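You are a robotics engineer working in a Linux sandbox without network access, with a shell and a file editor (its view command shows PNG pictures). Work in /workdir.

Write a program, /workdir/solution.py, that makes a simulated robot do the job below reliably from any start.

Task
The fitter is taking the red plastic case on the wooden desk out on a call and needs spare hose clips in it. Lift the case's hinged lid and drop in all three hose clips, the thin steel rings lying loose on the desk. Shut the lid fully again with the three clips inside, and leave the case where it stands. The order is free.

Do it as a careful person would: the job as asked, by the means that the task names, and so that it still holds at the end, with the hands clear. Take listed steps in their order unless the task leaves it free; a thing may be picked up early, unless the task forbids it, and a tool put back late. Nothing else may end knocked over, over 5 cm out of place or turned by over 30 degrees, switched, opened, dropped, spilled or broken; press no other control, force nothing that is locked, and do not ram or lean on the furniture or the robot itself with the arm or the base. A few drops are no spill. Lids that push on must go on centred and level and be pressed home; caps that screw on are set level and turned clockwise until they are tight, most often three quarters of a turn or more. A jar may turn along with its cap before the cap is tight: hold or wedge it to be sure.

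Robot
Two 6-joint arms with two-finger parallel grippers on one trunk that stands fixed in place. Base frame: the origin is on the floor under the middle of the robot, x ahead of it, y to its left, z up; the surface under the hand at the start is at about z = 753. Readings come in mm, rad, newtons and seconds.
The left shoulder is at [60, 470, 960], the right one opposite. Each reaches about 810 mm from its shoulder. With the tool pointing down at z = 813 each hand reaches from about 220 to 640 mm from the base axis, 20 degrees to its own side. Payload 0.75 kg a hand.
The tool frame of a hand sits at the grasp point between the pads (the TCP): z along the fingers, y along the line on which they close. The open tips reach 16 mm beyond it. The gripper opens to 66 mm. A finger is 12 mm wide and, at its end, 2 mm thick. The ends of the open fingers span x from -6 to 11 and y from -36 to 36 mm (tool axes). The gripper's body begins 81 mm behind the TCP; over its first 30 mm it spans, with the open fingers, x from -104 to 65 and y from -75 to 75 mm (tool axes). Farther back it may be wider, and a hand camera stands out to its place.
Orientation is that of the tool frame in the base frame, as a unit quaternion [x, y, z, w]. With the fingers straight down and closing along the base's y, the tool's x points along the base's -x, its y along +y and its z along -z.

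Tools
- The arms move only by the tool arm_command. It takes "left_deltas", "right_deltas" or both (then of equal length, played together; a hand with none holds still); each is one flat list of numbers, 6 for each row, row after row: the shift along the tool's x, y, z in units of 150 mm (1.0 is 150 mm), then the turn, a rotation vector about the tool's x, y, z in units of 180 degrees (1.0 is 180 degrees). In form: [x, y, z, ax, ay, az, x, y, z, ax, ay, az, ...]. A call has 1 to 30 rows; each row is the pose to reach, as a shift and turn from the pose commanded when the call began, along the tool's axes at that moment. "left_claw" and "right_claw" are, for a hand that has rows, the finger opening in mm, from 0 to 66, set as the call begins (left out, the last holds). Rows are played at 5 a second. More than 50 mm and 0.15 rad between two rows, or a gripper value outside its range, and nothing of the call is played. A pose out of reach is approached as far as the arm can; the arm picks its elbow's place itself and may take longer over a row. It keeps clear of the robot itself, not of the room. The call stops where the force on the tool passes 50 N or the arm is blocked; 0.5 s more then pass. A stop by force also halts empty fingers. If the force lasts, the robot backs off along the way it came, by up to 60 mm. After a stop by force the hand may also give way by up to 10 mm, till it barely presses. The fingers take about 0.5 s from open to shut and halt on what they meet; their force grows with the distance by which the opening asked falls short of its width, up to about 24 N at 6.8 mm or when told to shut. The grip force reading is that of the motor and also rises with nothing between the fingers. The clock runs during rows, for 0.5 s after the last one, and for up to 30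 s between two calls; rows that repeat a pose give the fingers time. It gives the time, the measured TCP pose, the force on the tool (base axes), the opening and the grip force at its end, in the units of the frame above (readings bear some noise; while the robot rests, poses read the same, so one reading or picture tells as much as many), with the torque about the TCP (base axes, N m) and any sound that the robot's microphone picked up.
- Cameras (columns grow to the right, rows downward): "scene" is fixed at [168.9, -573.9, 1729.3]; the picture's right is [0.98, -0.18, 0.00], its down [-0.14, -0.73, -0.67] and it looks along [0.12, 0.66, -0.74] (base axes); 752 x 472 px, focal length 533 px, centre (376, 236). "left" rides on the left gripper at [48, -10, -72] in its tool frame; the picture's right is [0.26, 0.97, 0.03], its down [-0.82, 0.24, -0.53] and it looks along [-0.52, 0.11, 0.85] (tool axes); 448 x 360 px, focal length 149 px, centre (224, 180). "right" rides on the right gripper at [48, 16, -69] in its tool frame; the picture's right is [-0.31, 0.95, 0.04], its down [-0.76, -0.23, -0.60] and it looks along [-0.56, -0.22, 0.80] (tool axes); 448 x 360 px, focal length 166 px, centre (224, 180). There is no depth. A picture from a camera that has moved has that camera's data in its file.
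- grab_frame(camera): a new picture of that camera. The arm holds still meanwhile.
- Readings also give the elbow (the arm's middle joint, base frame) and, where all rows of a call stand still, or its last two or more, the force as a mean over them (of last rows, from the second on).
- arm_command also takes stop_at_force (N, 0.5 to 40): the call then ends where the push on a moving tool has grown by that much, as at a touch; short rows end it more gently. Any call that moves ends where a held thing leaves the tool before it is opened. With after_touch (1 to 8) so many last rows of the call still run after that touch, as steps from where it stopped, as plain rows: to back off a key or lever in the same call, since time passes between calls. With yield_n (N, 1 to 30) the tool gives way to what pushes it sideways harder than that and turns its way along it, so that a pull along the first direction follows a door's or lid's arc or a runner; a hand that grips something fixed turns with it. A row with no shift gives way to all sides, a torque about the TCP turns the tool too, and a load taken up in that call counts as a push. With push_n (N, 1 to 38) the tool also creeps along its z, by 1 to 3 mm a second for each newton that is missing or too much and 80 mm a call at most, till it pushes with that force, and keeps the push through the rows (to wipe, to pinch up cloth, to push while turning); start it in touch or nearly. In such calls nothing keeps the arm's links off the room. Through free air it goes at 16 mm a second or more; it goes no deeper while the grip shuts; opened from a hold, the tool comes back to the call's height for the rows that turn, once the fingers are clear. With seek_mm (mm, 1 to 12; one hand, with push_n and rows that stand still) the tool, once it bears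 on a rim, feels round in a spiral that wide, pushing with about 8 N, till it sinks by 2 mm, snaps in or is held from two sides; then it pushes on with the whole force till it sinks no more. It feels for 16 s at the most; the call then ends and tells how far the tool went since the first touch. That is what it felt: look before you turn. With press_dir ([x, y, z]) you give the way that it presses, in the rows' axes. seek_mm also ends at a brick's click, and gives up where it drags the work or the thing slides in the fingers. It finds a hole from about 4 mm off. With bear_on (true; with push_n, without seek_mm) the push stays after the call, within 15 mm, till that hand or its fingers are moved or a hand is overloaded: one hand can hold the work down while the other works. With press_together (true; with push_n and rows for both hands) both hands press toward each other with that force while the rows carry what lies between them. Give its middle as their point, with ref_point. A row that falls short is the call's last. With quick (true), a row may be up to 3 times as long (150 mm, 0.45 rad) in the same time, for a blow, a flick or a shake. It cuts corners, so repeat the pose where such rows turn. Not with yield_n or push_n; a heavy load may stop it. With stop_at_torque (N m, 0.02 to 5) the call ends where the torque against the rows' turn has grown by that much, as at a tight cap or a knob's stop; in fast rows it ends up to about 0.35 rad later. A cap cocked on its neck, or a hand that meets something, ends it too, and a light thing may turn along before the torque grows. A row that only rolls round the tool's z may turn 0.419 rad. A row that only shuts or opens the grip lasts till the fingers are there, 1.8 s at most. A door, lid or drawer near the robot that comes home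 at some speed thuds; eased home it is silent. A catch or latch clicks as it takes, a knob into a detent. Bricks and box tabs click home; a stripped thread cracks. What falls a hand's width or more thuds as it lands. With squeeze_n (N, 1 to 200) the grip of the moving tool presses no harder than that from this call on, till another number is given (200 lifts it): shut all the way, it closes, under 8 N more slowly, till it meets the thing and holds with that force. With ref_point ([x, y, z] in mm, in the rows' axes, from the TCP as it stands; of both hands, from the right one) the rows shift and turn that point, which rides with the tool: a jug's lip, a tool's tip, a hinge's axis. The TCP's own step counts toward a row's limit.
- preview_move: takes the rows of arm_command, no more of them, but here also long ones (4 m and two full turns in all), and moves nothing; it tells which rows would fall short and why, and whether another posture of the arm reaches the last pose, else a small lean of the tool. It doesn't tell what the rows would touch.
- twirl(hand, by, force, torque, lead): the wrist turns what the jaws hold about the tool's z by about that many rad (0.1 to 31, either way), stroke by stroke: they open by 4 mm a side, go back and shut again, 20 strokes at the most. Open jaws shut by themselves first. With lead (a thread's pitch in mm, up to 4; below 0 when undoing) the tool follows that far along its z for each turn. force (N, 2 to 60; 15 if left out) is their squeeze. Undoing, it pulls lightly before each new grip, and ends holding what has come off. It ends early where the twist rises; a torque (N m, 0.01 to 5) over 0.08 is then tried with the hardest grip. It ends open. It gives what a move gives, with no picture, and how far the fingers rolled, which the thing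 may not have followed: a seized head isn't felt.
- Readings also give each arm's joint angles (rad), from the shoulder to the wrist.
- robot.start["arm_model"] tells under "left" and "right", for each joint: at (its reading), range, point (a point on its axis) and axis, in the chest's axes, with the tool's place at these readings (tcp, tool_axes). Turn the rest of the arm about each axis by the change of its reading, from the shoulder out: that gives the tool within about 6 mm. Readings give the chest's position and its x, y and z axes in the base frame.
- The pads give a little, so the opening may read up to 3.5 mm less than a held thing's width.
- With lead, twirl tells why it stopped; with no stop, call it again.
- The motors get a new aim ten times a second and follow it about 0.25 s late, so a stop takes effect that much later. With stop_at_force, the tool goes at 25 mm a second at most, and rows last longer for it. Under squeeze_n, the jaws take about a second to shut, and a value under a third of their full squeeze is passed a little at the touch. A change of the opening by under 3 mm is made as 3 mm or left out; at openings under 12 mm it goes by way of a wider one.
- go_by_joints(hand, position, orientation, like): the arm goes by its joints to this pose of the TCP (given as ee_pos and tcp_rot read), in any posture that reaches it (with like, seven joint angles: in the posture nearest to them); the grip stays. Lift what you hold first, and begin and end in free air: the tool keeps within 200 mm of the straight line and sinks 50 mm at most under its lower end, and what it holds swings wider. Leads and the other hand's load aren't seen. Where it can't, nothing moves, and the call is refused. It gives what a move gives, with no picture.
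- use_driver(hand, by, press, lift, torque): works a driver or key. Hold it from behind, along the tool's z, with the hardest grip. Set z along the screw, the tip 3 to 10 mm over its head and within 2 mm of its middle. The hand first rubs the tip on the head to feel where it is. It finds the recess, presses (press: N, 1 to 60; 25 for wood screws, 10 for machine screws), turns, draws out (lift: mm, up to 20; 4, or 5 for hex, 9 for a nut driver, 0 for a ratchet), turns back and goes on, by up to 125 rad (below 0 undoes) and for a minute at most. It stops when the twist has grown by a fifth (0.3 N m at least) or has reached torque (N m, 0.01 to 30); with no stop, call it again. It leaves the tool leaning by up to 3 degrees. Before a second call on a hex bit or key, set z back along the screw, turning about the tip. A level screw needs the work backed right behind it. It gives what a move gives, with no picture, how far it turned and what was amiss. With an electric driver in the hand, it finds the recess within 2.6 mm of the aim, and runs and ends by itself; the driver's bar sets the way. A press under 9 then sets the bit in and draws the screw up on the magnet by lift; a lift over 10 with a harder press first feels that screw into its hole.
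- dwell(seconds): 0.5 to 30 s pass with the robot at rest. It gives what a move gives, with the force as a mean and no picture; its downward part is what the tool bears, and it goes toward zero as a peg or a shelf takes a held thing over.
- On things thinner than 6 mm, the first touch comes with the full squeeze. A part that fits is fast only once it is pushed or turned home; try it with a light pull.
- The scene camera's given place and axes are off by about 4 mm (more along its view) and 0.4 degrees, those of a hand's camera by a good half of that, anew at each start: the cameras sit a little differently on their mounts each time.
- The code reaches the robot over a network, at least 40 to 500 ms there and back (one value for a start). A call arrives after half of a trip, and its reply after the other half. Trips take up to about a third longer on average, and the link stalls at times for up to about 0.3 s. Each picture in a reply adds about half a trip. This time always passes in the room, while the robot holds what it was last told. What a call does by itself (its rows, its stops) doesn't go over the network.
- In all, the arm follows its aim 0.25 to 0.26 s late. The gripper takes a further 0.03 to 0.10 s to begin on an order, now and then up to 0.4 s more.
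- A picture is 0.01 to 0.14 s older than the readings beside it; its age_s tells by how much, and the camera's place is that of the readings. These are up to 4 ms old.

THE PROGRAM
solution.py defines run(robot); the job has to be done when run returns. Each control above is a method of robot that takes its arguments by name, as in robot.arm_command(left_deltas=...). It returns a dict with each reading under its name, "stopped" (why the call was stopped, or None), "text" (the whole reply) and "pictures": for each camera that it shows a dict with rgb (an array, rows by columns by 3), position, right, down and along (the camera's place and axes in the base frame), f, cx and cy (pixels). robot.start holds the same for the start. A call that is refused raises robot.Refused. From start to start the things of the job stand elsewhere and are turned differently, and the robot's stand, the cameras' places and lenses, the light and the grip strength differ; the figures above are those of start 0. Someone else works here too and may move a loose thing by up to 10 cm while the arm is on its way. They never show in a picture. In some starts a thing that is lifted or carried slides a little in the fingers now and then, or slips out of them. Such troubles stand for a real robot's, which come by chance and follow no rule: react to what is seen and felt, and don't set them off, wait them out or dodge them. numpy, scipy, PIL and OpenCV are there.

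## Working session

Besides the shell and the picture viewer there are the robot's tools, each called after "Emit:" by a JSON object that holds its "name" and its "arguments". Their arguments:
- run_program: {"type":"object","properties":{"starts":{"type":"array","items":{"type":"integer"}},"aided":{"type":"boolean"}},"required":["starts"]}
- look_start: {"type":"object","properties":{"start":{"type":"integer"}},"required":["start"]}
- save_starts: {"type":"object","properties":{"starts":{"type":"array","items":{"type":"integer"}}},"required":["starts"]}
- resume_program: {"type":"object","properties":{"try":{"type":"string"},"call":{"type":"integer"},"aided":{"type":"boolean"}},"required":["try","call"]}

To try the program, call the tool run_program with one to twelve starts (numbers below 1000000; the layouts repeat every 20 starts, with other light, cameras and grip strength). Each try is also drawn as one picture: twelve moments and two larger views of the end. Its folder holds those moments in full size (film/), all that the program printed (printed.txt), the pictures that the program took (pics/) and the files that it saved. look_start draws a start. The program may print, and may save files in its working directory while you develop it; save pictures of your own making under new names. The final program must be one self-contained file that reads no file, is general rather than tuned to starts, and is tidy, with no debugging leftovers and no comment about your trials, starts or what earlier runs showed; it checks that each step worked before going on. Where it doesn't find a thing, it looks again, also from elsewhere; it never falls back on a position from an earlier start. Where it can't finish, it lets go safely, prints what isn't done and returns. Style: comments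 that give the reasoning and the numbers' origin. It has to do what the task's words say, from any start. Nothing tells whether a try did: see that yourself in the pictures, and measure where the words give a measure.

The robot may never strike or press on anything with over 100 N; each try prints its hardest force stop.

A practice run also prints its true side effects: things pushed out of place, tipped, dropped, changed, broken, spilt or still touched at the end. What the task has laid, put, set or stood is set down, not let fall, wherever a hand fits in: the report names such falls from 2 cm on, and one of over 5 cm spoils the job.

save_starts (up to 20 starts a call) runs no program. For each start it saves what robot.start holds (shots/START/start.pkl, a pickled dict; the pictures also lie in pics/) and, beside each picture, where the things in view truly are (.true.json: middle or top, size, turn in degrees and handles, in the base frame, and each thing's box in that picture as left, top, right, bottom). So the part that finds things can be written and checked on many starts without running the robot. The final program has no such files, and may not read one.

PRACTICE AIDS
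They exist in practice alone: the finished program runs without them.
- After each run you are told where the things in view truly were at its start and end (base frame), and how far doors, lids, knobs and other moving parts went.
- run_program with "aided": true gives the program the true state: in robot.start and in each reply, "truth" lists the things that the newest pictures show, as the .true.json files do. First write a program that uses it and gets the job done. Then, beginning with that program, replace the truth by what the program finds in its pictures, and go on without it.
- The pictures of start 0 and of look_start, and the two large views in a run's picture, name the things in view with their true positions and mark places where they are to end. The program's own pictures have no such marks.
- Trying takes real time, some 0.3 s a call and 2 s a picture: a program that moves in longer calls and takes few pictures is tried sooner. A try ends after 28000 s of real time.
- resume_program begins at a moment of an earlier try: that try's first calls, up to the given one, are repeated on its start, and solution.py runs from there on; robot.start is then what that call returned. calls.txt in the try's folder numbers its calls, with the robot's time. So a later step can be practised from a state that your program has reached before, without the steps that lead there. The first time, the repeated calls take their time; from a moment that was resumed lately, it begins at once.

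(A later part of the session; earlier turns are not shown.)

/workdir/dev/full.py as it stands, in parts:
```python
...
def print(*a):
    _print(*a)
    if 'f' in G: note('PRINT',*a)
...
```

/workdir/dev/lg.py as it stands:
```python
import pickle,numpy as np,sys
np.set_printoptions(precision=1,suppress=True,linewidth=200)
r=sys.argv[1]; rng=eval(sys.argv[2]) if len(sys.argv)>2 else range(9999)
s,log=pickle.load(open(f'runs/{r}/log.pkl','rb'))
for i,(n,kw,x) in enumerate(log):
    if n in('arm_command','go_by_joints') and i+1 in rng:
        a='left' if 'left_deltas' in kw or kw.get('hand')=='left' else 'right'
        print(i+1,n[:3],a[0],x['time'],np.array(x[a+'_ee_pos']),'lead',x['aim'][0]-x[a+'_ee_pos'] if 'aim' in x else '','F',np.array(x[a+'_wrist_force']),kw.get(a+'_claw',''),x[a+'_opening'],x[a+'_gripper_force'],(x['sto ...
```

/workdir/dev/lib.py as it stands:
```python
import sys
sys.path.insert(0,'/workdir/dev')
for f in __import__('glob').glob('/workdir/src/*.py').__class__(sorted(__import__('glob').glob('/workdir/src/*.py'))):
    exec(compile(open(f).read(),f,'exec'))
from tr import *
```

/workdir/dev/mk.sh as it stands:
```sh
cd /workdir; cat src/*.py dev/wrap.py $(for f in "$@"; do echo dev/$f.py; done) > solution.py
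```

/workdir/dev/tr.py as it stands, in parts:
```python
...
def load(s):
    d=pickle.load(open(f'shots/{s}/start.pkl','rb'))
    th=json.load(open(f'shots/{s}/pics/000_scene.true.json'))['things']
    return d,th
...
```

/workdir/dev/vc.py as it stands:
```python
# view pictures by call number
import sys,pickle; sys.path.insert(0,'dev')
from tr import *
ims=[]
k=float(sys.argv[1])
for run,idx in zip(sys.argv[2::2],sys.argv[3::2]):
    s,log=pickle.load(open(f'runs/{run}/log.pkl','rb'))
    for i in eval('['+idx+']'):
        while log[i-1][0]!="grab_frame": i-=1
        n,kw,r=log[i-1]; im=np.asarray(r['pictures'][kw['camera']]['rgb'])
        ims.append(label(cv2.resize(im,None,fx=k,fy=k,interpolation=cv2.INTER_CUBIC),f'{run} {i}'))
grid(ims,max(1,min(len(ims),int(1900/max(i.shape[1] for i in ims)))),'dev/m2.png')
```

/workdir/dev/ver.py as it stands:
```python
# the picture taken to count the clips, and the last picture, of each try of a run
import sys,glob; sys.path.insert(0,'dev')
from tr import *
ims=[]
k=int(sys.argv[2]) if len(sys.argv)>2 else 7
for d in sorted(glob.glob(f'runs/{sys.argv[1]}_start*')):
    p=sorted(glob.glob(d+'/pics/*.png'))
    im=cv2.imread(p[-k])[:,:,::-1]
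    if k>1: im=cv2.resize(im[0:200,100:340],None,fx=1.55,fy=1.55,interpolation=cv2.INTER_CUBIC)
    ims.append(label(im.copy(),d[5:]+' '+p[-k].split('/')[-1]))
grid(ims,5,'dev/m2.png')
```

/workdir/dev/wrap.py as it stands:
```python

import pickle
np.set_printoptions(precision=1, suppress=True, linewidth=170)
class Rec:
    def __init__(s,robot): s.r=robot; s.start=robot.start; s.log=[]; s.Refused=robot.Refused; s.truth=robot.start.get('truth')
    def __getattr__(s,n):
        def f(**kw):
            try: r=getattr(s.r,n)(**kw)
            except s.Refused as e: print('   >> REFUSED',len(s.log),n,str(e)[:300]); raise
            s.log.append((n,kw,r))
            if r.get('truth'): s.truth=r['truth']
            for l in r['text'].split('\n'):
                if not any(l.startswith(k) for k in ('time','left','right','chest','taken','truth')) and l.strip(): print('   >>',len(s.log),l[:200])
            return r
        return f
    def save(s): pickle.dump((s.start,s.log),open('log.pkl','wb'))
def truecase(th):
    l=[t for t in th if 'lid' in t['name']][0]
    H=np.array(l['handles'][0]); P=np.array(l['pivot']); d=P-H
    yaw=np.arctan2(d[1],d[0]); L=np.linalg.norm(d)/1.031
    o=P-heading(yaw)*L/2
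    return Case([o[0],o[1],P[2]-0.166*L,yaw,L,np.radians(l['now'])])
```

Emit:
{"name": "run_program", "arguments": {"starts": [41020,5321,77742,903,123464,6085,310106,8867,54328,999009]}}

```text
start 41020: the program ran to its end; ended at 247 s after 125 calls; force stops 0; side effects: none; picture: runs/036_start41020/film.png
truly, at the start (base frame, mm): tool case lid middle [507.0, 86.0, 850.0], turned to 5.9 degrees (shut 0.0, open 60.0); hose clip middle [343.0, -202.0, 758.0], turned 27.0 degrees; hose clip middle [545.0, 357.0, 758.0], turned -6.0 degrees; hose clip middle [392.0, -144.0, 758.0], turned -22.0 degrees
truly, at the end (base frame, mm): tool case lid middle [504.0, 85.0, 832.0], turned to -0.0 degrees (shut 0.0, open 60.0); hose clip middle [454.0, 98.0, 764.0], turned -40.0 degrees
truly, parts that move: tool case lid turns from 0 (shut) to 60 (open) degrees: 5.9 at the start, -0 to 54.2 on the way, -0 at the end
The clips are in the case and its lid is shut.

start 5321: the program ran to its end; ended at 275 s after 163 calls; force stops 0; side effects: none; picture: runs/036_start5321/film.png
truly, at the start (base frame, mm): tool case lid middle [557.0, -49.0, 827.0], turned to -0.0 degrees (shut 0.0, open 60.0); hose clip middle [356.0, -373.0, 752.0], turned -177.0 degrees; hose clip middle [426.0, 232.0, 752.0], turned -13.0 degrees; hose clip middle [519.0, -263.0, 752.0], turned -112.0 degrees
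truly, at the end (base frame, mm): tool case lid middle [559.0, -45.0, 827.0], turned to -0.0 degrees (shut 0.0, open 60.0)
truly, parts that move: tool case lid turns from 0 (shut) to 60 (open) degrees: -0 at the start, -0 to 53.2 on the way, -0 at the end; middle pedestal top drawer slides from 0 (shut) to 400 (open) mm: 0 at the start, 0 to 0 on the way, 0 at the end; far pedestal top drawer slides from 0 (shut) to 400 (open) mm: 20 at the start, 20 to 20 on the way, 20 at the end
a clip is no longer where it was seen; looking again
The clips are in the case and its lid is shut.

start 77742: the program ran to its end; ended at 281 s after 159 calls; force stops 0; side effects: none; picture: runs/036_start77742/film.png
truly, at the start (base frame, mm): tool case lid middle [490.0, -46.0, 824.0], turned to -0.0 degrees (shut 0.0, open 60.0); hose clip middle [302.0, -221.0, 750.0], turned 46.0 degrees; hose clip middle [519.0, 290.0, 750.0], turned 109.0 degrees; hose clip middle [346.0, -393.0, 750.0], turned 71.0 degrees
truly, at the end (base frame, mm): tool case lid middle [492.0, -36.0, 824.0], turned to -0.0 degrees (shut 0.0, open 60.0); hose clip middle [426.0, -107.0, 755.0], turned 157.0 degrees; red tool case top [492.0, -36.0, 749.0], turned -97.0 degrees; hose clip middle [440.0, -4.0, 755.0], turned 40.0 degrees
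truly, parts that move: tool case lid turns from 0 (shut) to 60 (open) degrees: -0 at the start, -0 to 52.3 on the way, -0 at the end; far pedestal top drawer slides from 0 (shut) to 400 (open) mm: 20 at the start, 20 to 20 on the way, 20 at the end; middle pedestal top drawer slides from 0 (shut) to 400 (open) mm: 0 at the start, 0 to 0 on the way, 0 at the end
The clips are in the case and its lid is shut.

start 903: the program ran to its end; ended at 259 s after 131 calls; force stops 0; side effects: none; picture: runs/036_start903/film.png
truly, at the start (base frame, mm): tool case lid middle [502.0, 48.0, 854.0], turned to 8.4 degrees (shut 0.0, open 60.0); hose clip middle [445.0, -268.0, 762.0], turned -126.0 degrees; hose clip middle [541.0, 296.0, 762.0], turned -157.0 degrees; hose clip middle [603.0, -181.0, 762.0], turned -22.0 degrees
truly, at the end (base frame, mm): tool case lid middle [503.0, 46.0, 830.0], turned to -0.0 degrees (shut 0.0, open 60.0); hose clip middle [452.0, 71.0, 766.0], turned 139.0 degrees; customer bank card middle [584.0, -684.0, 805.0], turned -91.0 degrees; first driver card middle [583.0, -756.0, 805.0], turned -91.0 degrees; second driver card middle [581.0, -828.0, 805.0], turned -91.0 degrees; card stand middle [623.0, -757.0, 771.0], turned -91.0 degrees; expired fuel card middle [672.0, -686.0, 805.0], turned -91.0 degrees
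truly, parts that move: tool case lid turns from 0 (shut) to 60 (open) degrees: 8.4 at the start, -0 to 53.6 on the way, -0 at the end; middle pedestal top drawer slides from 0 (shut) to 400 (open) mm: 0 at the start, 0 to 0 on the way, 0 at the end; far pedestal top drawer slides from 0 (shut) to 400 (open) mm: 20 at the start, 20 to 20 on the way, 20 at the end
The clips are in the case and its lid is shut.

start 123464: the program ran to its end; ended at 259 s after 127 calls; force stops 0; side effects: none; picture: runs/036_start123464/film.png
truly, at the start (base frame, mm): tool case lid middle [534.0, 83.0, 844.0], turned to 10.6 degrees (shut 0.0, open 60.0); hose clip middle [416.0, -199.0, 748.0], turned 49.0 degrees; hose clip middle [490.0, 330.0, 748.0], turned 114.0 degrees; hose clip middle [568.0, -126.0, 748.0], turned -105.0 degrees
truly, at the end (base frame, mm): tool case lid middle [528.0, 82.0, 815.0], turned to -0.0 degrees (shut 0.0, open 60.0); hose clip middle [479.0, 108.0, 753.0], turned 52.0 degrees
truly, parts that move: tool case lid turns from 0 (shut) to 60 (open) degrees: 10.6 at the start, -0 to 52.8 on the way, -0 at the end
The clips are in the case and its lid is shut.

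start 6085: the program ran to its end; ended at 281 s after 166 calls; force stops 0; side effects: none; picture: runs/036_start6085/film.png
truly, at the start (base frame, mm): tool case lid middle [550.0, 103.0, 819.0], turned to -0.0 degrees (shut 0.0, open 60.0); hose clip middle [385.0, -115.0, 746.0], turned 148.0 degrees; hose clip middle [374.0, 427.0, 746.0], turned 162.0 degrees; hose clip middle [639.0, -259.0, 746.0], turned -57.0 degrees
truly, at the end (base frame, mm): tool case lid middle [550.0, 100.0, 819.0], turned to -0.0 degrees (shut 0.0, open 60.0)
truly, parts that move: tool case lid turns from 0 (shut) to 60 (open) degrees: -0 at the start, -0 to 53.6 on the way, -0 at the end; far pedestal top drawer slides from 0 (shut) to 400 (open) mm: 20 at the start, 20 to 20 on the way, 20 at the end; far pedestal middle drawer slides from 0 (shut) to 400 (open) mm: 48.6 at the start, 48.6 to 48.6 on the way, 48.6 at the end
a clip is no longer where it was seen; looking again
The clips are in the case and its lid is shut.

start 310106: the program ran to its end; ended at 296 s after 149 calls; force stops 0; side effects: none; picture: runs/036_start310106/film.png
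truly, at the start (base frame, mm): tool case lid middle [466.0, 40.0, 829.0], turned to -0.0 degrees (shut 0.0, open 60.0); hose clip middle [383.0, -311.0, 755.0], turned 157.0 degrees; hose clip middle [320.0, 237.0, 755.0], turned 25.0 degrees; hose clip middle [517.0, -170.0, 755.0], turned 106.0 degrees
truly, at the end (base frame, mm): tool case lid middle [466.0, 40.0, 829.0], turned to -0.0 degrees (shut 0.0, open 60.0); hose clip middle [414.0, -41.0, 760.0], turned -48.0 degrees; hose clip middle [412.0, 65.0, 760.0], turned -3.0 degrees
truly, parts that move: tool case lid turns from 0 (shut) to 60 (open) degrees: -0 at the start, -0 to 54.9 on the way, -0 at the end; far pedestal top drawer slides from 0 (shut) to 400 (open) mm: 20 at the start, 20 to 20 on the way, 20 at the end
The clips are in the case and its lid is shut.

start 8867: the program ran to its end; ended at 364 s after 210 calls; force stops 1, the hardest at 50 N; side effects: none; picture: runs/036_start8867/film.png
truly, at the start (base frame, mm): tool case lid middle [494.0, 46.0, 831.0], turned to -0.0 degrees (shut 0.0, open 60.0); hose clip middle [417.0, -229.0, 756.0], turned 68.0 degrees; hose clip middle [496.0, 212.0, 756.0], turned 104.0 degrees; hose clip middle [495.0, -169.0, 756.0], turned -32.0 degrees
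truly, at the end (base frame, mm): tool case lid middle [496.0, 17.0, 831.0], turned to -0.0 degrees (shut 0.0, open 60.0); hose clip middle [439.0, -66.0, 761.0], turned -131.0 degrees; red tool case top [497.0, 17.0, 755.0], turned -91.0 degrees; hose clip middle [437.0, 50.0, 761.0], turned -171.0 degrees; supplier card middle [567.0, 484.0, 751.0], turned 2.0 degrees; small mug middle [676.0, 437.0, 793.0], turned 1.0 degrees; stapled report middle [810.0, 648.0, 815.0], turned -77.0 degrees; stapled report middle [818.0, 625.0, 805.0], turned -63.0 degrees; stapled report middle [830.0, 630.0, 820.0], turned -87.0 degrees
truly, parts that move: tool case lid turns from 0 (shut) to 60 (open) degrees: -0 at the start, -0 to 52.8 on the way, -0 at the end; far pedestal top drawer slides from 0 (shut) to 400 (open) mm: 20 at the start, 20 to 20 on the way, 20 at the end
the right arm was held up; looking again
The clips are in the case and its lid is shut.

start 54328: the program ran to its end; ended at 309 s after 181 calls; force stops 0; side effects: none; picture: runs/036_start54328/film.png
truly, at the start (base frame, mm): tool case lid middle [497.0, 40.0, 823.0], turned to -0.0 degrees (shut 0.0, open 60.0); hose clip middle [420.0, -189.0, 757.0], turned 125.0 degrees; hose clip middle [528.0, 189.0, 757.0], turned -84.0 degrees; hose clip middle [479.0, -320.0, 757.0], turned -121.0 degrees
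truly, at the end (base frame, mm): tool case lid middle [496.0, 41.0, 823.0], turned to 0.0 degrees (shut 0.0, open 60.0); hose clip middle [450.0, 70.0, 762.0], turned -18.0 degrees; hose clip middle [442.0, 23.0, 761.0], turned 121.0 degrees
truly, parts that move: tool case lid turns from 0 (shut) to 60 (open) degrees: -0 at the start, -0 to 57.3 on the way, 0 at the end; far pedestal top drawer slides from 0 (shut) to 400 (open) mm: 20 at the start, 20 to 20 on the way, 20 at the end
The clips are in the case and its lid is shut.

start 999009: the program ran to its end; ended at 250 s after 140 calls; force stops 0; side effects: none; picture: runs/036_start999009/film.png
truly, at the start (base frame, mm): tool case lid middle [526.0, 107.0, 823.0], turned to -0.0 degrees (shut 0.0, open 60.0); hose clip middle [479.0, -280.0, 750.0], turned 174.0 degrees; hose clip middle [431.0, 450.0, 750.0], turned -16.0 degrees; hose clip middle [541.0, -271.0, 750.0], turned -133.0 degrees
truly, at the end (base frame, mm): tool case lid middle [526.0, 107.0, 823.0], turned to -0.0 degrees (shut 0.0, open 60.0); hose clip middle [470.0, 123.0, 755.0], turned -145.0 degrees; supplier card middle [609.0, 538.0, 745.0], turned -5.0 degrees; threading die middle [410.0, 160.0, 757.0], turned -88.0 degrees; small mug middle [692.0, 450.0, 788.0], turned 15.0 degrees; threading die middle [520.0, 176.0, 757.0], turned -87.0 degrees
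truly, parts that move: tool case lid turns from 0 (shut) to 60 (open) degrees: -0 at the start, -0 to 53.5 on the way, -0 at the end; far pedestal top drawer slides from 0 (shut) to 400 (open) mm: 20 at the start, 20 to 20 on the way, 20 at the end; middle pedestal top drawer slides from 0 (shut) to 400 (open) mm: 42 at the start, 42 to 42 on the way, 42 at the end
The clips are in the case and its lid is shut.
```

```bash
cd /workdir; grep -n -i -B3 -A3 "stop" runs/036_start8867/calls.txt | cut -c1-250; ls runs/036_start8867/pics/*.png | xargs -n1 basename | tr '\n' ' '; python dev/ver.py 036; cp solution.py dev/final_v1.py; sh dev/mk.sh full
```

```text
000_left.png 000_right.png 000_scene.png 001_right.png 003_left.png 005_scene.png 009_left.png 013_right.png 015_right.png 017_right.png 022_left.png 025_left.png 027_left.png 030_left.png 032_left.png 036_left.png 039_left.png 043_left.png 045_left.png 048_left.png 050_left.png 052_left.png 055_left.png 057_left.png 061_left.png 063_left.png 066_left.png 068_left.png 083_scene.png 087_right.png 091_left.png 093_left.png 095_left.png 102_right.png 105_right.png 107_right.png 118_right.png 122_scene.png 125_right.png 127_right.png 130_right.png 145_right.png 153_scene.png 156_left.png 158_left.png 160_left.png 175_left.png 183_scene.png 186_right.png 188_right.png 190_right.png 203_right.png 212_right.png 216_right.png 218_right.png 220_right.png 225_right.png 231_right.png 242_right.png 
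```

View /workdir/dev/m2.png

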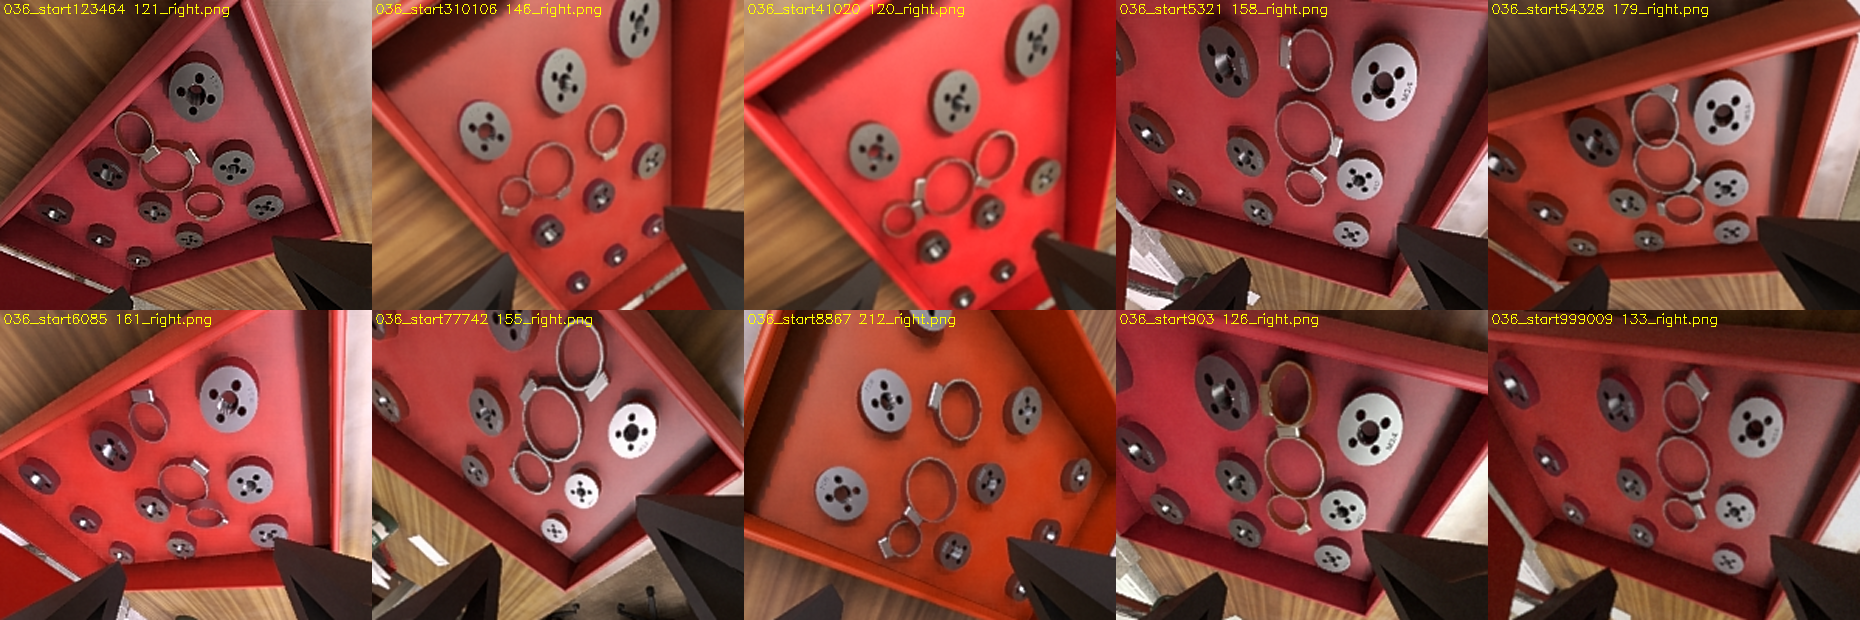

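Emit:
{"name": "run_program", "arguments": {"starts": [8867,5321,6085,54328], "aided": true}}

```text
start 8867: the program ran to its end; ended at 360 s after 210 calls; force stops 1, the hardest at 50 N; side effects: none; picture: runs/037_start8867/film.png
truly, at the start (base frame, mm): tool case lid middle [494.0, 46.0, 831.0], turned to -0.0 degrees (shut 0.0, open 60.0); hose clip middle [417.0, -229.0, 756.0], turned 68.0 degrees; hose clip middle [496.0, 212.0, 756.0], turned 104.0 degrees; hose clip middle [495.0, -169.0, 756.0], turned -32.0 degrees
truly, at the end (base frame, mm): tool case lid middle [491.0, 23.0, 831.0], turned to -0.0 degrees (shut 0.0, open 60.0); hose clip middle [429.0, -51.0, 761.0], turned -163.0 degrees; red tool case top [492.0, 23.0, 755.0], turned -93.0 degrees; hose clip middle [433.0, 57.0, 761.0], turned -171.0 degrees; hose clip middle [435.0, -10.0, 766.0], turned -108.0 degrees; supplier card middle [567.0, 484.0, 751.0], turned 2.0 degrees; small mug middle [676.0, 437.0, 793.0], turned 1.0 degrees; stapled report middle [810.0, 648.0, 815.0], turned -77.0 degrees; stapled report middle [818.0, 625.0, 805.0], turned -63.0 degrees; stapled report middle [830.0, 630.0, 820.0], turned -87.0 degrees
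truly, parts that move: tool case lid turns from 0 (shut) to 60 (open) degrees: -0 at the start, -0 to 53.7 on the way, -0 at the end; far pedestal top drawer slides from 0 (shut) to 400 (open) mm: 20 at the start, 20 to 20 on the way, 20 at the end
s so far: 1, the hardest at 50 N
   >> 148 stops so far: 1, the hardest at 50 N
   >> 149 stops so far: 1, the hardest at 50 N
   >> 150 stops so far: 1, the hardest at 50 N
   >> 151 stops so far: 1, the hardest at 50 N
   >> 153 stops so far: 1, the hardest at 50 N
   >> 154 stops so far: 1, the hardest at 50 N
   >> 156 stops so far: 1, the hardest at 50 N
   >> 158 stops so far: 1, the hardest at 50 N
   >> 160 stops so far: 1, the hardest at 50 N
   >> 161 stops so far: 1, the hardest at 50 N
   >> 162 stops so far: 1, the hardest at 50 N
   >> 163 stops so far: 1, the hardest at 50 N
   >> 164 stops so far: 1, the hardest at 50 N
   >> 165 stops so far: 1, the hardest at 50 N
   >> 166 stops so far: 1, the hardest at 50 N
   >> 167 stops so far: 1, the hardest at 50 N
   >> 168 stops so far: 1, the hardest at 50 N
   >> 169 stops so far: 1, the hardest at 50 N
   >> 170 stops so far: 1, the hardest at 50 N
   >> 172 stops so far: 1, the hardest at 50 N
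   >> 173 stops so far: 1, the hardest at 50 N
   >> 174 stops so far: 1, the hardest at 50 N
   >> 175 stops so far: 1, the hardest at 50 N
   >> 176 stops so far: 1, the hardest at 50 N
   >> 177 stops so far: 1, the hardest at 50 N
   >> 178 stops so far: 1, the hardest at 50 N
   >> 180 stops so far: 1, the hardest at 50 N
   >> 181 stops so far: 1, the hardest at 50 N
   >> 182 stops so far: 1, the hardest at 50 N
   >> 184 stops so far: 1, the hardest at 50 N
   >> 186 stops so far: 1, the hardest at 50 N
   >> 188 stops so far: 1, the hardest at 50 N
   >> 189 stops so far: 1, the hardest at 50 N
   >> 190 stops so far: 1, the hardest at 50 N
   >> 192 stops so far: 1, the hardest at 50 N
   >> 193 stops so far: 1, the hardest at 50 N
   >> 194 stops so far: 1, the hardest at 50 N
   >> 195 stops so far: 1, the hardest at 50 N
   >> 196 stops so far: 1, the hardest at 50 N
   >> 198 stops so far: 1, the hardest at 50 N
   >> 199 stops so far: 1, the hardest at 50 N
   >> 200 stops so far: 1, the hardest at 50 N
   >> 201 heard: click
   >> 201 stops so far: 1, the hardest at 50 N
   >> 202 stops so far: 1, the hardest at 50 N
   >> 203 stops so far: 1, the hardest at 50 N
   >> 204 stops so far: 1, the hardest at 50 N
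   >> 205 stops so far: 1, the hardest at 50 N
   >> 206 stops so far: 1, the hardest at 50 N
   >> 207 stops so far: 1, the hardest at 50 N
   >> 209 stops so far: 1, the hardest at 50 N
   >> 210 stops so far: 1, the hardest at 50 N
The clips are in the case and its lid is shut.

start 5321: the program ran to its end; ended at 275 s after 164 calls; force stops 0; side effects: none; picture: runs/037_start5321/film.png
truly, at the start (base frame, mm): tool case lid middle [557.0, -49.0, 827.0], turned to -0.0 degrees (shut 0.0, open 60.0); hose clip middle [356.0, -373.0, 752.0], turned -177.0 degrees; hose clip middle [426.0, 232.0, 752.0], turned -13.0 degrees; hose clip middle [519.0, -263.0, 752.0], turned -112.0 degrees
truly, at the end (base frame, mm): tool case lid middle [559.0, -44.0, 827.0], turned to -0.0 degrees (shut 0.0, open 60.0)
truly, parts that move: tool case lid turns from 0 (shut) to 60 (open) degrees: -0 at the start, -0 to 53.1 on the way, -0 at the end; middle pedestal top drawer slides from 0 (shut) to 400 (open) mm: 0 at the start, 0 to 0 on the way, 0 at the end; far pedestal top drawer slides from 0 (shut) to 400 (open) mm: 20 at the start, 20 to 20 on the way, 20 at the end
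a clip is no longer where it was seen; looking again
   >> 155 heard: click
The clips are in the case and its lid is shut.

start 6085: the program ran to its end; ended at 280 s after 165 calls; force stops 0; side effects: none; picture: runs/037_start6085/film.png
truly, at the start (base frame, mm): tool case lid middle [550.0, 103.0, 819.0], turned to -0.0 degrees (shut 0.0, open 60.0); hose clip middle [385.0, -115.0, 746.0], turned 148.0 degrees; hose clip middle [374.0, 427.0, 746.0], turned 162.0 degrees; hose clip middle [639.0, -259.0, 746.0], turned -57.0 degrees
truly, at the end (base frame, mm): tool case lid middle [550.0, 101.0, 819.0], turned to -0.0 degrees (shut 0.0, open 60.0)
truly, parts that move: tool case lid turns from 0 (shut) to 60 (open) degrees: -0 at the start, -0 to 53.9 on the way, -0 at the end; far pedestal top drawer slides from 0 (shut) to 400 (open) mm: 20 at the start, 20 to 20 on the way, 20 at the end; far pedestal middle drawer slides from 0 (shut) to 400 (open) mm: 48.6 at the start, 48.6 to 48.6 on the way, 48.6 at the end
a clip is no longer where it was seen; looking again
   >> 156 heard: click
The clips are in the case and its lid is shut.

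start 54328: the program ran to its end; ended at 305 s after 181 calls; force stops 0; side effects: none; picture: runs/037_start54328/film.png
truly, at the start (base frame, mm): tool case lid middle [497.0, 40.0, 823.0], turned to -0.0 degrees (shut 0.0, open 60.0); hose clip middle [420.0, -189.0, 757.0], turned 125.0 degrees; hose clip middle [528.0, 189.0, 757.0], turned -84.0 degrees; hose clip middle [479.0, -320.0, 757.0], turned -121.0 degrees
truly, at the end (base frame, mm): tool case lid middle [497.0, 43.0, 823.0], turned to -0.0 degrees (shut 0.0, open 60.0); hose clip middle [451.0, 70.0, 762.0], turned -23.0 degrees; hose clip middle [441.0, 24.0, 761.0], turned 120.0 degrees
truly, parts that move: tool case lid turns from 0 (shut) to 60 (open) degrees: -0 at the start, -0 to 52.1 on the way, -0 at the end; far pedestal top drawer slides from 0 (shut) to 400 (open) mm: 20 at the start, 20 to 20 on the way, 20 at the end
   >> 172 heard: click
The clips are in the case and its lid is shut.
```

```bash
cd /workdir; sed -i "s/'taken','truth')/'taken','truth','stops so')/" dev/wrap.py; grep -v "stops so" runs/037_start8867/notes.txt | head -42 | cut -c1-170; python dev/lg.py 037_start8867 'range(15,80)' | cut -c1-170
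```

```text
8 l 0.94 a0.0 err [-12.2 -15.5  -2. ] [-0.2  0.9 -1.2] F [4. 0. 7.] [-1.  0. -1.]
11 r 0.96 a0.0 err [  3.8 -22.7   3.5] [ 1.5  1.3 -2.8] F [5. 0. 6.] [-4. -8.  9.]
13 r 0.94 a0.0 err [  4.1 -21.3   4.8] [ 1.1  1.4 -2.8] F [3. 0. 6.] [ -5. -10.   8.]
15 r 0.92 a0.0 err [  4.8 -20.4   4.1] [ 1.3  1.5 -2.6] F [ 5. -0.  7.] [-5. -9.  9.]
19 l 0.96 a0.0 err [ -9.5 -12.8  -2.3] [-0.1  0.8 -1.6] F [ 3. -0.  7.] [  8.  11. -26.]
21 l 0.98 a0.0 err [ -8.3 -13.4  -0.3] [ 0.2  0.8 -1.3] F [ -2.   2. -10.] [  8.  11. -26.]
23 l 0.98 a0.0 err [ -8.6 -14.1  -0.1] [ 0.2  0.9 -1.3] F [-9.  8.  6.] [  8.  10. -26.]
25 l 0.96 a0.0 err [-10.5  -8.8   0.2] [ 0.2  1.  -1.4] F [-11.  14.  17.] [  8.   4. -24.]
27 l 0.97 a0.0 err [-10.5  -9.7  -0.4] [ 3.   1.1 -1.6] F [-11.  10.  14.] [  6.   4. -24.]
30 l 0.97 a0.0 err [-12.4  -9.1  -0.3] [ 4.9  1.1 -1.4] F [-13.  12.  21.] [  8.   3. -23.]
33 l 0.96 a0.0 err [-14.8  -8.9  -0.4] [ 6.8  1.1 -1. ] F [-12.  13.  26.] [  6.   2. -19.]
36 l 0.95 a0.0 err [-17.6  -5.2  -4.3] [4.  0.2 0.9] F [-10.  10.  24.] [  3.  -1. -21.]
38 l 0.94 a0.0 err [-22.2  -3.6 -15.1] [ 0.5 -1.7  2. ] F [ 12.  -7. -10.] [  1.  -1. -19.]
40 l 0.94 a0.0 err [-17.2  -1.4  -1.1] [0.4 0.9 1.6] F [ 12.  -6. -10.] [  1.  -2. -16.]
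42 l 0.98 a0.0 err [-16.   -1.8  -0.7] [0.3 0.7 1.6] F [-11.   7.   4.] [  0.  -2. -17.]
44 l 0.97 a0.0 err [-15.   -2.3  -0.7] [0.3 0.8 1.6] F [-9.  8.  5.] [  1.  -2. -17.]
46 l 0.97 a0.0 err [-19.    3.2  -0.2] [0.3 1.  2. ] F [-11.  16.  17.] [  2.  -4. -16.]
48 l 0.97 a0.0 err [-19.8   0.4  -0.7] [3.8 1.  2.1] F [-9. 13. 16.] [  2.  -3. -20.]
51 l 0.90 a2.7 err [-21.4   5.3   1.8] [0.7 1.2 2.7] F [-9. 12. 18.] [ -2.  -5. -19.]
53 l 0.93 a2.9 err [-25.4   4.6  -1.8] [0.7 0.8 3.2] F [13. -7. -9.] [  0.  -4. -13.]
55 l 0.89 a3.5 err [-25.6   5.9   0.3] [0.3 1.2 2.6] F [-11.   2.   8.] [  1.  -5. -13.]
57 l 0.91 a3.6 err [-24.3   5.2   0.5] [0.4 1.2 2.6] F [-5.  4.  5.] [  0.  -3. -14.]
61 PRINT    >> 61 stopped in row 6 (right hand): the force on the tool passed its limit at 50 N (the readings are from after the stop); the commanded pose is now the meas
61 PRINT the right arm was held up; looking again
68 follow 0.99 [ -3.1 -24.8   0.   -4.7   0.    2.6]
71 r 0.96 a2.9 err [  4.1 -21.6   5.9] [ 1.4  1.4 -2.9] F [ 4.  1. -6.] [5. 0. 7.]
74 l 0.95 a3.0 err [-13.4 -15.5   3.7] [-0.8  1.3 -1.6] F [ 4. -2.  9.] [4. 0. 8.]
76 l 0.92 a2.3 err [-12.9 -16.5  -0.4] [-1.   0.9 -1.7] F [-4.  7. 11.] [4. 1. 7.]
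78 l 0.93 a2.4 err [-13.1 -17.3  -0.1] [-1.2  0.9 -2. ] F [-5.  9.  9.] [5. 1. 7.]
84 r 0.93 a5.6 err [  5.4 -22.9   6.1] [ 1.3  1.4 -2.6] F [  7.  -8. -20.] [4. 1. 7.]
86 r 0.93 a5.5 err [  5.2 -21.2   5.7] [ 0.9  1.6 -2.8] F [  7.  -8. -21.] [-9. -8.  7.]
88 r 0.94 a4.7 err [  4.1 -18.7   2.5] [ 0.6  1.1 -3. ] F [  6.  -7. -20.] [-9. -9.  7.]
97 r 0.97 a55.4 err [  7.5 -19.7  13.9] [ 2.3  3.  -1.3] F [-14.  -7.  -5.] [21.  8.  0.]
100 rings [377.  83.] r14 0.83; [375.  10.] r15 0.83; [494.  77.] r14 0.76; [606.  71.] r14 0.73; [368. -60.] r15 0.69; [489.   5.] r14 0.68; [ 408. -248.] r16 0.65; [484
107 ring [ 413.8 -232.2  763.6] [ 5.4 16.3  2.4] r15.0/16.4 sc0.80 tilt [2.2 2.1 0.6]
117 pick off [-1.2  1.   2.4] open 4.0
120 dies 1.00 [ -7.6 -14.4  -0.4] [ 1.6  1.6 -1.6]
127 rings [377.  83.] r14 0.83; [375.  10.] r15 0.82; [494.  77.] r14 0.76; [368. -60.] r15 0.73; [606.  71.] r14 0.72; [427. -70.] r16 0.72; [489.   5.] r14 0.66; [484. 
134 ring [ 490.9 -166.   760.2] [ 6.1 17.4 -1. ] r25.1/26.1 sc0.91 tilt [2.4 1.6 0.6]
142 pick off [-1.5  0.3 -1.9] open 3.3
145 dies 0.82 [ -7.8 -14.9  -0.3] [ 1.9  1.6 -1.6]
152 rings [377.  83.] r14 0.83; [375.  10.] r15 0.82; [494.  77.] r14 0.76; [368. -60.] r15 0.71; [606.  71.] r14 0.70; [489.   5.] r14 0.66; [484. -68.] r15 0.62; [490. 
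16 arm r 21.1 [283.9  18.2 839.5] lead [ 0.5  3.6 22.5] F [  6.6   8.8 -14.9]  66.0 0.1 
17 arm r 22.8 [283.3  15.5 843. ] lead [ 1.1  6.3 35. ] F [  6.9  11.  -24.2]  66.0 0.0 
18 arm r 23.8 [283.2  15.  843.1] lead [ 1.2  6.8 38.9] F [  7.6  11.3 -26.3]  66.0 0.1 
20 arm l 27.2 [362.9 179.5 871.3] lead [ 6.3 -4.1 17.4] F [-2.1  2.4 -9.9]  66.0 0.1 
22 arm l 28.8 [363.5 161.7 858.6] lead [ 4.  -3.8  4.4] F [-8.9  8.4  5.6]  66.0 0.1 
24 arm l 34.7 [368.5 150.5 846. ] lead [-0.7 -4.6 -3.2] F [-11.3  13.8  17.1]  64.7 0.0 
26 arm r 37.0 [284.1  11.6 839.4] lead [ 0.3 10.2 42.6] F [  5.7   4.2 -24.2] 40.0 43.6 8.5 
28 arm l 38.9 [369.5 148.6 845.6] lead [-1.7 -1.7 -8.8] F [-13.5  13.2  23.5]  64.0 0.0 
29 arm r 41.0 [285.2   9.7 837.9] lead [-0.8 12.1 44.1] F [  7.9   2.6 -23. ] 28.0 32.3 8.0 
31 arm l 42.8 [371.5 148.  845.4] lead [ -3.7  -0.1 -14.6] F [-14.1  14.5  27.7]  63.4 0.0 
32 arm r 44.7 [286.1   9.  837.7] lead [-1.7 12.8 44.3] F [  5.7   1.7 -19.1] 18.0 21.8 7.9 
34 arm l 46.6 [372.5 147.4 839.9] lead [ -4.7   1.5 -15.1] F [-9.   7.5 21.6]  66.0 0.1 
35 arm r 48.2 [284.    9.3 836.5] lead [ 0.4 12.5 45.5] F [  3.1  -1.3 -21.2] 18.0 23.1 11.9 
37 arm l 51.4 [370.5 205.8 873.4] lead [ 1.6 -0.1 13.2] F [ 12.1  -6.6 -10.3]  66.0 0.1 
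39 arm r 53.8 [280.5  12.6 843.5] lead [ 3.9  9.2 38.5] F [  0.8  -1.9 -15.8] 66.0 66.0 0.1 
41 arm l 55.9 [371.7 166.9 874.1] lead [ 3.8 -3.   3.5] F [-11.    7.4   4. ]  66.0 0.1 
43 arm l 57.6 [370.7 149.3 859. ] lead [ 4.4 -3.5  4.3] F [-9.4  7.7  4.6]  66.0 0.0 
45 arm l 63.6 [378.3 138.7 846.4] lead [-2.9 -6.3 -3.1] F [-11.   15.9  17.1]  65.0 0.1 
47 arm r 65.9 [283.6  10.7 840.7] lead [ 0.8 11.1 41.3] F [  2.1  -2.6 -19.8] 40.0 43.6 8.2 
49 arm l 67.8 [380.6 138.3 845.9] lead [-5.2 -4.9 -8.6] F [-10.9  16.   22.3]  64.4 0.1 
50 arm r 69.8 [284.   10.3 841.9] lead [ 0.4 11.5 40.1] F [ -1.6  -4.9 -19.4] 28.0 30.7 5.4 
52 arm l 72.8 [377.7 194.1 884.1] lead [ 1.7  1.1 13.7] F [12.7 -6.6 -9. ]  66.0 0.0 
54 arm l 76.2 [385.1 186.8 862.6] lead [ 4.2 -1.5  3.7] F [-10.7   1.9   7.8]  66.0 0.2 
56 arm l 78.2 [385.1 159.8 853.4] lead [ 2.6 -1.8  3.9] F [-4.9  3.6  5.2]  66.0 0.0 
58 arm l 81.0 [383.4 125.7 853.5] lead [ 3.2 -3.   3.6] F [-9.4  7.1  6.8]  66.0 0.1 
59 arm r 82.9 [282.3  14.4 853.8] lead [ 2.1  7.4 28.2] F [-0.9 -2.6 -8.9] 66.0 66.0 0.1 
60 arm r 84.2 [284.   19.3 845.4] lead [5.4 2.3 5.5] F [-7.9 -8.9 11. ]  66.0 0.0 
61 arm r 86.3 [278.3 -13.6 907.4] lead [0. 0. 0.] F [-0.4 -1.1  5.7]  66.0 0.0 stopped in row 6 (right hand): the force on the tool passed its limit at 50 N (the reading
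62 arm r 88.0 [277.8 -14.1 902.2] lead [0.5 0.5 5.2] F [-1.8 -3.   8. ] 66.0 66.0 0.1 
63 arm r 90.0 [272.3 -43.9 965.4] lead [ 2.   2.1 22.8] F [ -1.   -1.3 -12.6]  66.0 0.0 
64 go_ r 93.6 [ 303.9 -468.9 1149.7] lead  F [  1.1   0.7 -10. ]  66.0 0.1 
65 arm l 95.2 [383.7 122.2 855.8] lead [2.9 0.5 1.3] F [2.6 0.5 0. ] 66.0 66.0 0.0 
66 arm l 97.4 [370.6 178.2 939.2] lead [7.2 0.3 9.2] F [ -0.1  -1.2 -11.2]  66.0 0.1 
67 go_ l 100.3 [421.6 636.5 980.8] lead  F [ 3.7  0.3 -6.8]  66.0 0.0 
69 go_ r 104.6 [ 349.6 -186.7 1001. ] lead  F [ 3.  -1.1  6.6]  66.0 0.0 
70 arm r 106.3 [ 346.9 -186.4  902.5] lead [-0.4  0.9  0.3] F [4.6 0.4 6.8] 66.0 66.0 0.0 
72 go_ l 110.4 [ 267.7  132.3 1055.6] lead  F [12.8 -8.6 -2.9]  66.0 0.1 
73 arm l 112.2 [263.7 134.5 925.1] lead [-0.8  0.1 -0.1] F [ 3.9 -2.   9.1] 66.0 66.0 0.0 
75 arm l 114.6 [291.9 106.5 868.3] lead [ 1.4 -3.5  4.4] F [-4.2  6.8 10.9]  66.0 0.1 
77 arm l 116.4 [295.5  85.1 855.8] lead [ 2.7 -2.7  3.5] F [-4.7  9.   9. ]  66.0 0.0 
79 arm l 119.0 [303.7  66.  859.2] lead [ 1.5 -1.1 16.3] F [  3.9  -7.7 -15.3]  66.0 0.1 
```

```bash
cd /workdir; head -24 runs/037_start54328/notes.txt | cut -c1-170; for s in 5321 6085; do grep -B2 -A4 "no longer" runs/037_start$s/notes.txt | cut -c1-250; done
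```

```text
8 r 0.91 a0.0 err [-0.1 10.1 -4.9] [-0.3  0.5  2.4] F [12. -1. 10.] [-8. -7.  8.]
11 l 0.98 a0.0 err [ 1.6 -1.3 -5. ] [ 2.  -0.1 -1.6] F [-8.  4.  9.] [-8. -7.  8.]
13 l 0.93 a0.0 err [ 0.5 -1.5 -3.8] [ 2.1 -0.1 -1.8] F [-5.  3. 10.] [-9. -7.  8.]
15 l 0.94 a0.0 err [ 0.3 -1.3 -4.4] [ 1.6 -0.2 -2.1] F [-6.  6.  8.] [-9. -6.  9.]
19 r 0.89 a0.0 err [ 0.7  8.8 -6. ] [-0.4  0.3  2.6] F [  8.  -7. -26.] [-8. -6.  9.]
21 r 0.91 a0.0 err [ 4.4  3.5 -9.3] [-1.3 -0.1  1.9] F [  8.  -7. -25.] [-10. -10.   4.]
23 r 0.97 a0.0 err [ 4.4  3.7 -9.1] [-1.4 -0.   2. ] F [  8.  -7. -26.] [ -8. -12.   6.]
25 r 0.96 a0.0 err [ 3.3  0.9 -9.4] [-1.4 -0.2  2.5] F [  7.  -1. -23.] [ -9. -14.  12.]
27 r 0.90 a2.0 err [  2.7   2.6 -10.6] [-1.5 -0.4  2.2] F [  7.  -0. -19.] [ -6. -11.   9.]
29 r 0.96 a4.3 err [ 6.7 -1.4 -0.7] [-1.3  1.8  2.8] F [  6.  -1. -17.] [12. 12. -7.]
31 r 0.93 a3.4 err [ 2.1  5.3 -1.8] [-0.6  1.1  3.3] F [  6.  -0. -16.] [5. 3. 6.]
33 r 0.87 a3.2 err [ 1.2  5.7 -3.6] [-0.5  0.8  3.2] F [  5.  -1. -16.] [ -8. -10.   8.]
42 r 0.97 a56.5 err [20.3  1.7 -0. ] [-2.4  3.5  2.8] F [ 5.  0. -6.] [18.  7. -4.]
45 rings [414. 117.] r18 0.92; [515. 102.] r18 0.90; [406.  55.] r17 0.90; [536. 190.] r21 0.90; [ 488. -317.] r26 0.89;
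52 ring [532.6 195.2 759.1] [-3.1  4.9 -2.2] r21.6/20.8 sc0.92 tilt [-0.7 -1.8 -0.1]
59 pick off [-0.2  0.4 -3.6] open 2.6
61 dies 0.81 [ 9.  -5.   1.6] [-0.8 -0.7 -1.8]
68 rings [414. 117.] r18 0.92; [515. 102.] r18 0.91; [406.  55.] r17 0.90; [ 488. -317.] r26 0.89; [455.  69.] r21 0.89;
75 ring [ 482.2 -317.1  761.8] [-5.3 -0.6  0.5] r26.1/26.3 sc0.94 tilt [-2.9 -0.6  0.2]
83 pick off [-1.3  0.1 -1.5] open 3.6
86 dies 0.82 [ 9.4 -1.2 -4.5] [-1.8 -2.1 -0.6]
93 rings [414. 117.] r18 0.92; [515. 102.] r18 0.91; [406.  55.] r17 0.89; [455.  70.] r21 0.81;
96 rings [ 417. -182.] r16 0.85;
103 ring [ 422.  -191.2  763.4] [ 5.3 -9.1  2.2] r15.7/16.0 sc0.89 tilt [-2.7 -1.5 -0. ]
88 dies 0.91 [-1.6  6.2  1.5] [-1.6 -0.8 -2.4]
95 rings [286. 531.] r17 0.54;
98 PRINT a clip is no longer where it was seen; looking again
102 follow 0.89 [ 0. -0.  0.  0.  0.  0.]
103 rings [285. 532.] r18 0.56;
106 rings [ 520. -246.] r25 0.67;
113 ring [ 520.4 -257.6  756.4] [  0.5 -12.   -4.7] r25.1/25.2 sc0.95 tilt [-1.   0.4 -0. ]
89 dies 0.93 [-3.8 -2.   3.6] [-1.6 -1.7  1.4]
96 rings [498.  81.] r24 0.89; [551.  32.] r18 0.83; [436.  87.] r17 0.82; [661.  42.] r17 0.81; [441.  19.] r17 0.80; [425. 153.] r16 0.73; [502.  23.] r15 0.71; [543.  99.] r16 0.59; [256. 184.] r17 0.54;
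99 PRINT a clip is no longer where it was seen; looking again
103 follow 0.98 [ 0.2  0.   0.  -0.   0.  -0. ]
104 rings [498.  81.] r24 0.89; [551.  32.] r18 0.83; [436.  87.] r17 0.82; [661.  42.] r17 0.81; [441.  19.] r17 0.80; [425. 153.] r17 0.73; [502.  23.] r15 0.70; [543.  98.] r16 0.60;
107 rings [516.  25.] r15 0.62; [514.  86.] r24 0.58;
110 rings [362. 417.] r18 0.89;
```

```bash
cd /workdir; cat > dev/ul.py <<'E'
exec(open('/workdir/dev/lib.py').read())
import glob,re,sys
for d in sorted(sum([glob.glob(f'runs/{a}_start*') for a in sys.argv[1:]],[])):
    st,log=pickle.load(open(d+'/log.pkl','rb'))
    cl=[int(kw.get('left_claw',kw.get('right_claw',0))) for n,kw,r in log[:100]]
    cl=[c for (n,kw,r),c in zip(log,cl) if kw.get('left_claw',kw.get('right_claw',0)) in (40,28,18)]
    N=[l for l in open(d+'/notes.txt') if re.match(r'\d+ [lr] \d',l)]
    if ' a0.0' in N[0]: print(d[5:],cl,end=' | ')
E
python dev/ul.py 029 030 032 033 034 037; python - <<'E'
exec(open('/workdir/dev/lib.py').read())
st,log=pickle.load(open('runs/037_start8867/log.pkl','rb'))
print()
for i,(n,kw,r) in enumerate(log[:70]):
    if n=='grab_frame':
        l=[t for t in r['truth'] if 'lid' in t['name']]
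        if l: print(i+1,l[0]['now'],l[0]['handles'][0],l[0]['pivot'],end=' | ')
E
python dev/vc.py 1.05 037_start8867 15,25,33,36,46,48,51,57
```

```text
029_start201 [40] | 029_start202 [] | 029_start206 [40, 28, 18] | 029_start207 [] | 029_start208 [40] | 029_start211 [40] | 030_start205 [] | 030_start213 [] | 030_start214 [] | 030_start217 [40, 28] | 030_start228 [] | 032_start213 [40] | 032_start221 [] | 032_start226 [40] | 032_start227 [] | 033_start301 [40] | 033_start302 [40] | 033_start305 [40] | 033_start306 [40] | 033_start307 [40] | 033_start308 [40] | 033_start309 [40] | 034_start311 [] | 034_start313 [40] | 034_start314 [] | 034_start317 [] | 037_start5321 [40] | 037_start54328 [40] | 037_start6085 [40] | 037_start8867 [40, 28, 18, 18, 40, 28] | 
1 -0.0 [300.0, 41.0, 820.0] [676.0, 51.0, 811.0] | 3 -0.0 [300.0, 41.0, 820.0] [676.0, 51.0, 811.0] | 5 -0.0 [300.0, 41.0, 820.0] [676.0, 51.0, 811.0] | 8 -0.0 [300.0, 41.0, 820.0] [676.0, 51.0, 811.0] | 11 -0.0 [300.0, 41.0, 820.0] [676.0, 51.0, 811.0] | 13 -0.0 [300.0, 41.0, 820.0] [676.0, 51.0, 811.0] | 15 -0.0 [300.0, 41.0, 820.0] [676.0, 51.0, 811.0] | 19 0.0 [299.0, 38.0, 820.0] [675.0, 51.0, 811.0] | 21 0.0 [299.0, 38.0, 820.0] [675.0, 51.0, 811.0] | 23 0.0 [299.0, 38.0, 820.0] [675.0, 51.0, 811.0] | 25 0.0 [301.0, 32.0, 820.0] [677.0, 46.0, 811.0] | 27 0.1 [302.0, 31.0, 826.0] [677.0, 46.0, 816.0] | 30 0.1 [303.0, 30.0, 830.0] [679.0, 43.0, 820.0] | 33 0.1 [305.0, 30.0, 834.0] [680.0, 40.0, 824.0] | 36 0.1 [303.0, 30.0, 833.0] [679.0, 27.0, 819.0] | 38 0.1 [302.0, 31.0, 837.0] [677.0, 23.0, 811.0] | 40 0.1 [300.0, 29.0, 820.0] [676.0, 23.0, 811.0] | 42 0.1 [300.0, 29.0, 820.0] [676.0, 23.0, 811.0] | 44 0.1 [300.0, 29.0, 820.0] [676.0, 23.0, 811.0] | 46 0.1 [303.0, 24.0, 820.0] [679.0, 15.0, 811.0] | 48 0.1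 [303.0, 25.0, 827.0] [679.0, 15.0, 818.0] | 51 2.5 [305.0, 23.0, 836.0] [680.0, 9.0, 811.0] | 53 3.2 [305.0, 24.0, 841.0] [679.0, 9.0, 811.0] | 55 3.3 [305.0, 24.0, 841.0] [679.0, 9.0, 811.0] | 57 3.3 [305.0, 24.0, 841.0] [679.0, 9.0, 811.0] | 68 2.6 [298.0, 32.0, 837.0] [673.0, 12.0, 811.0] | 
```

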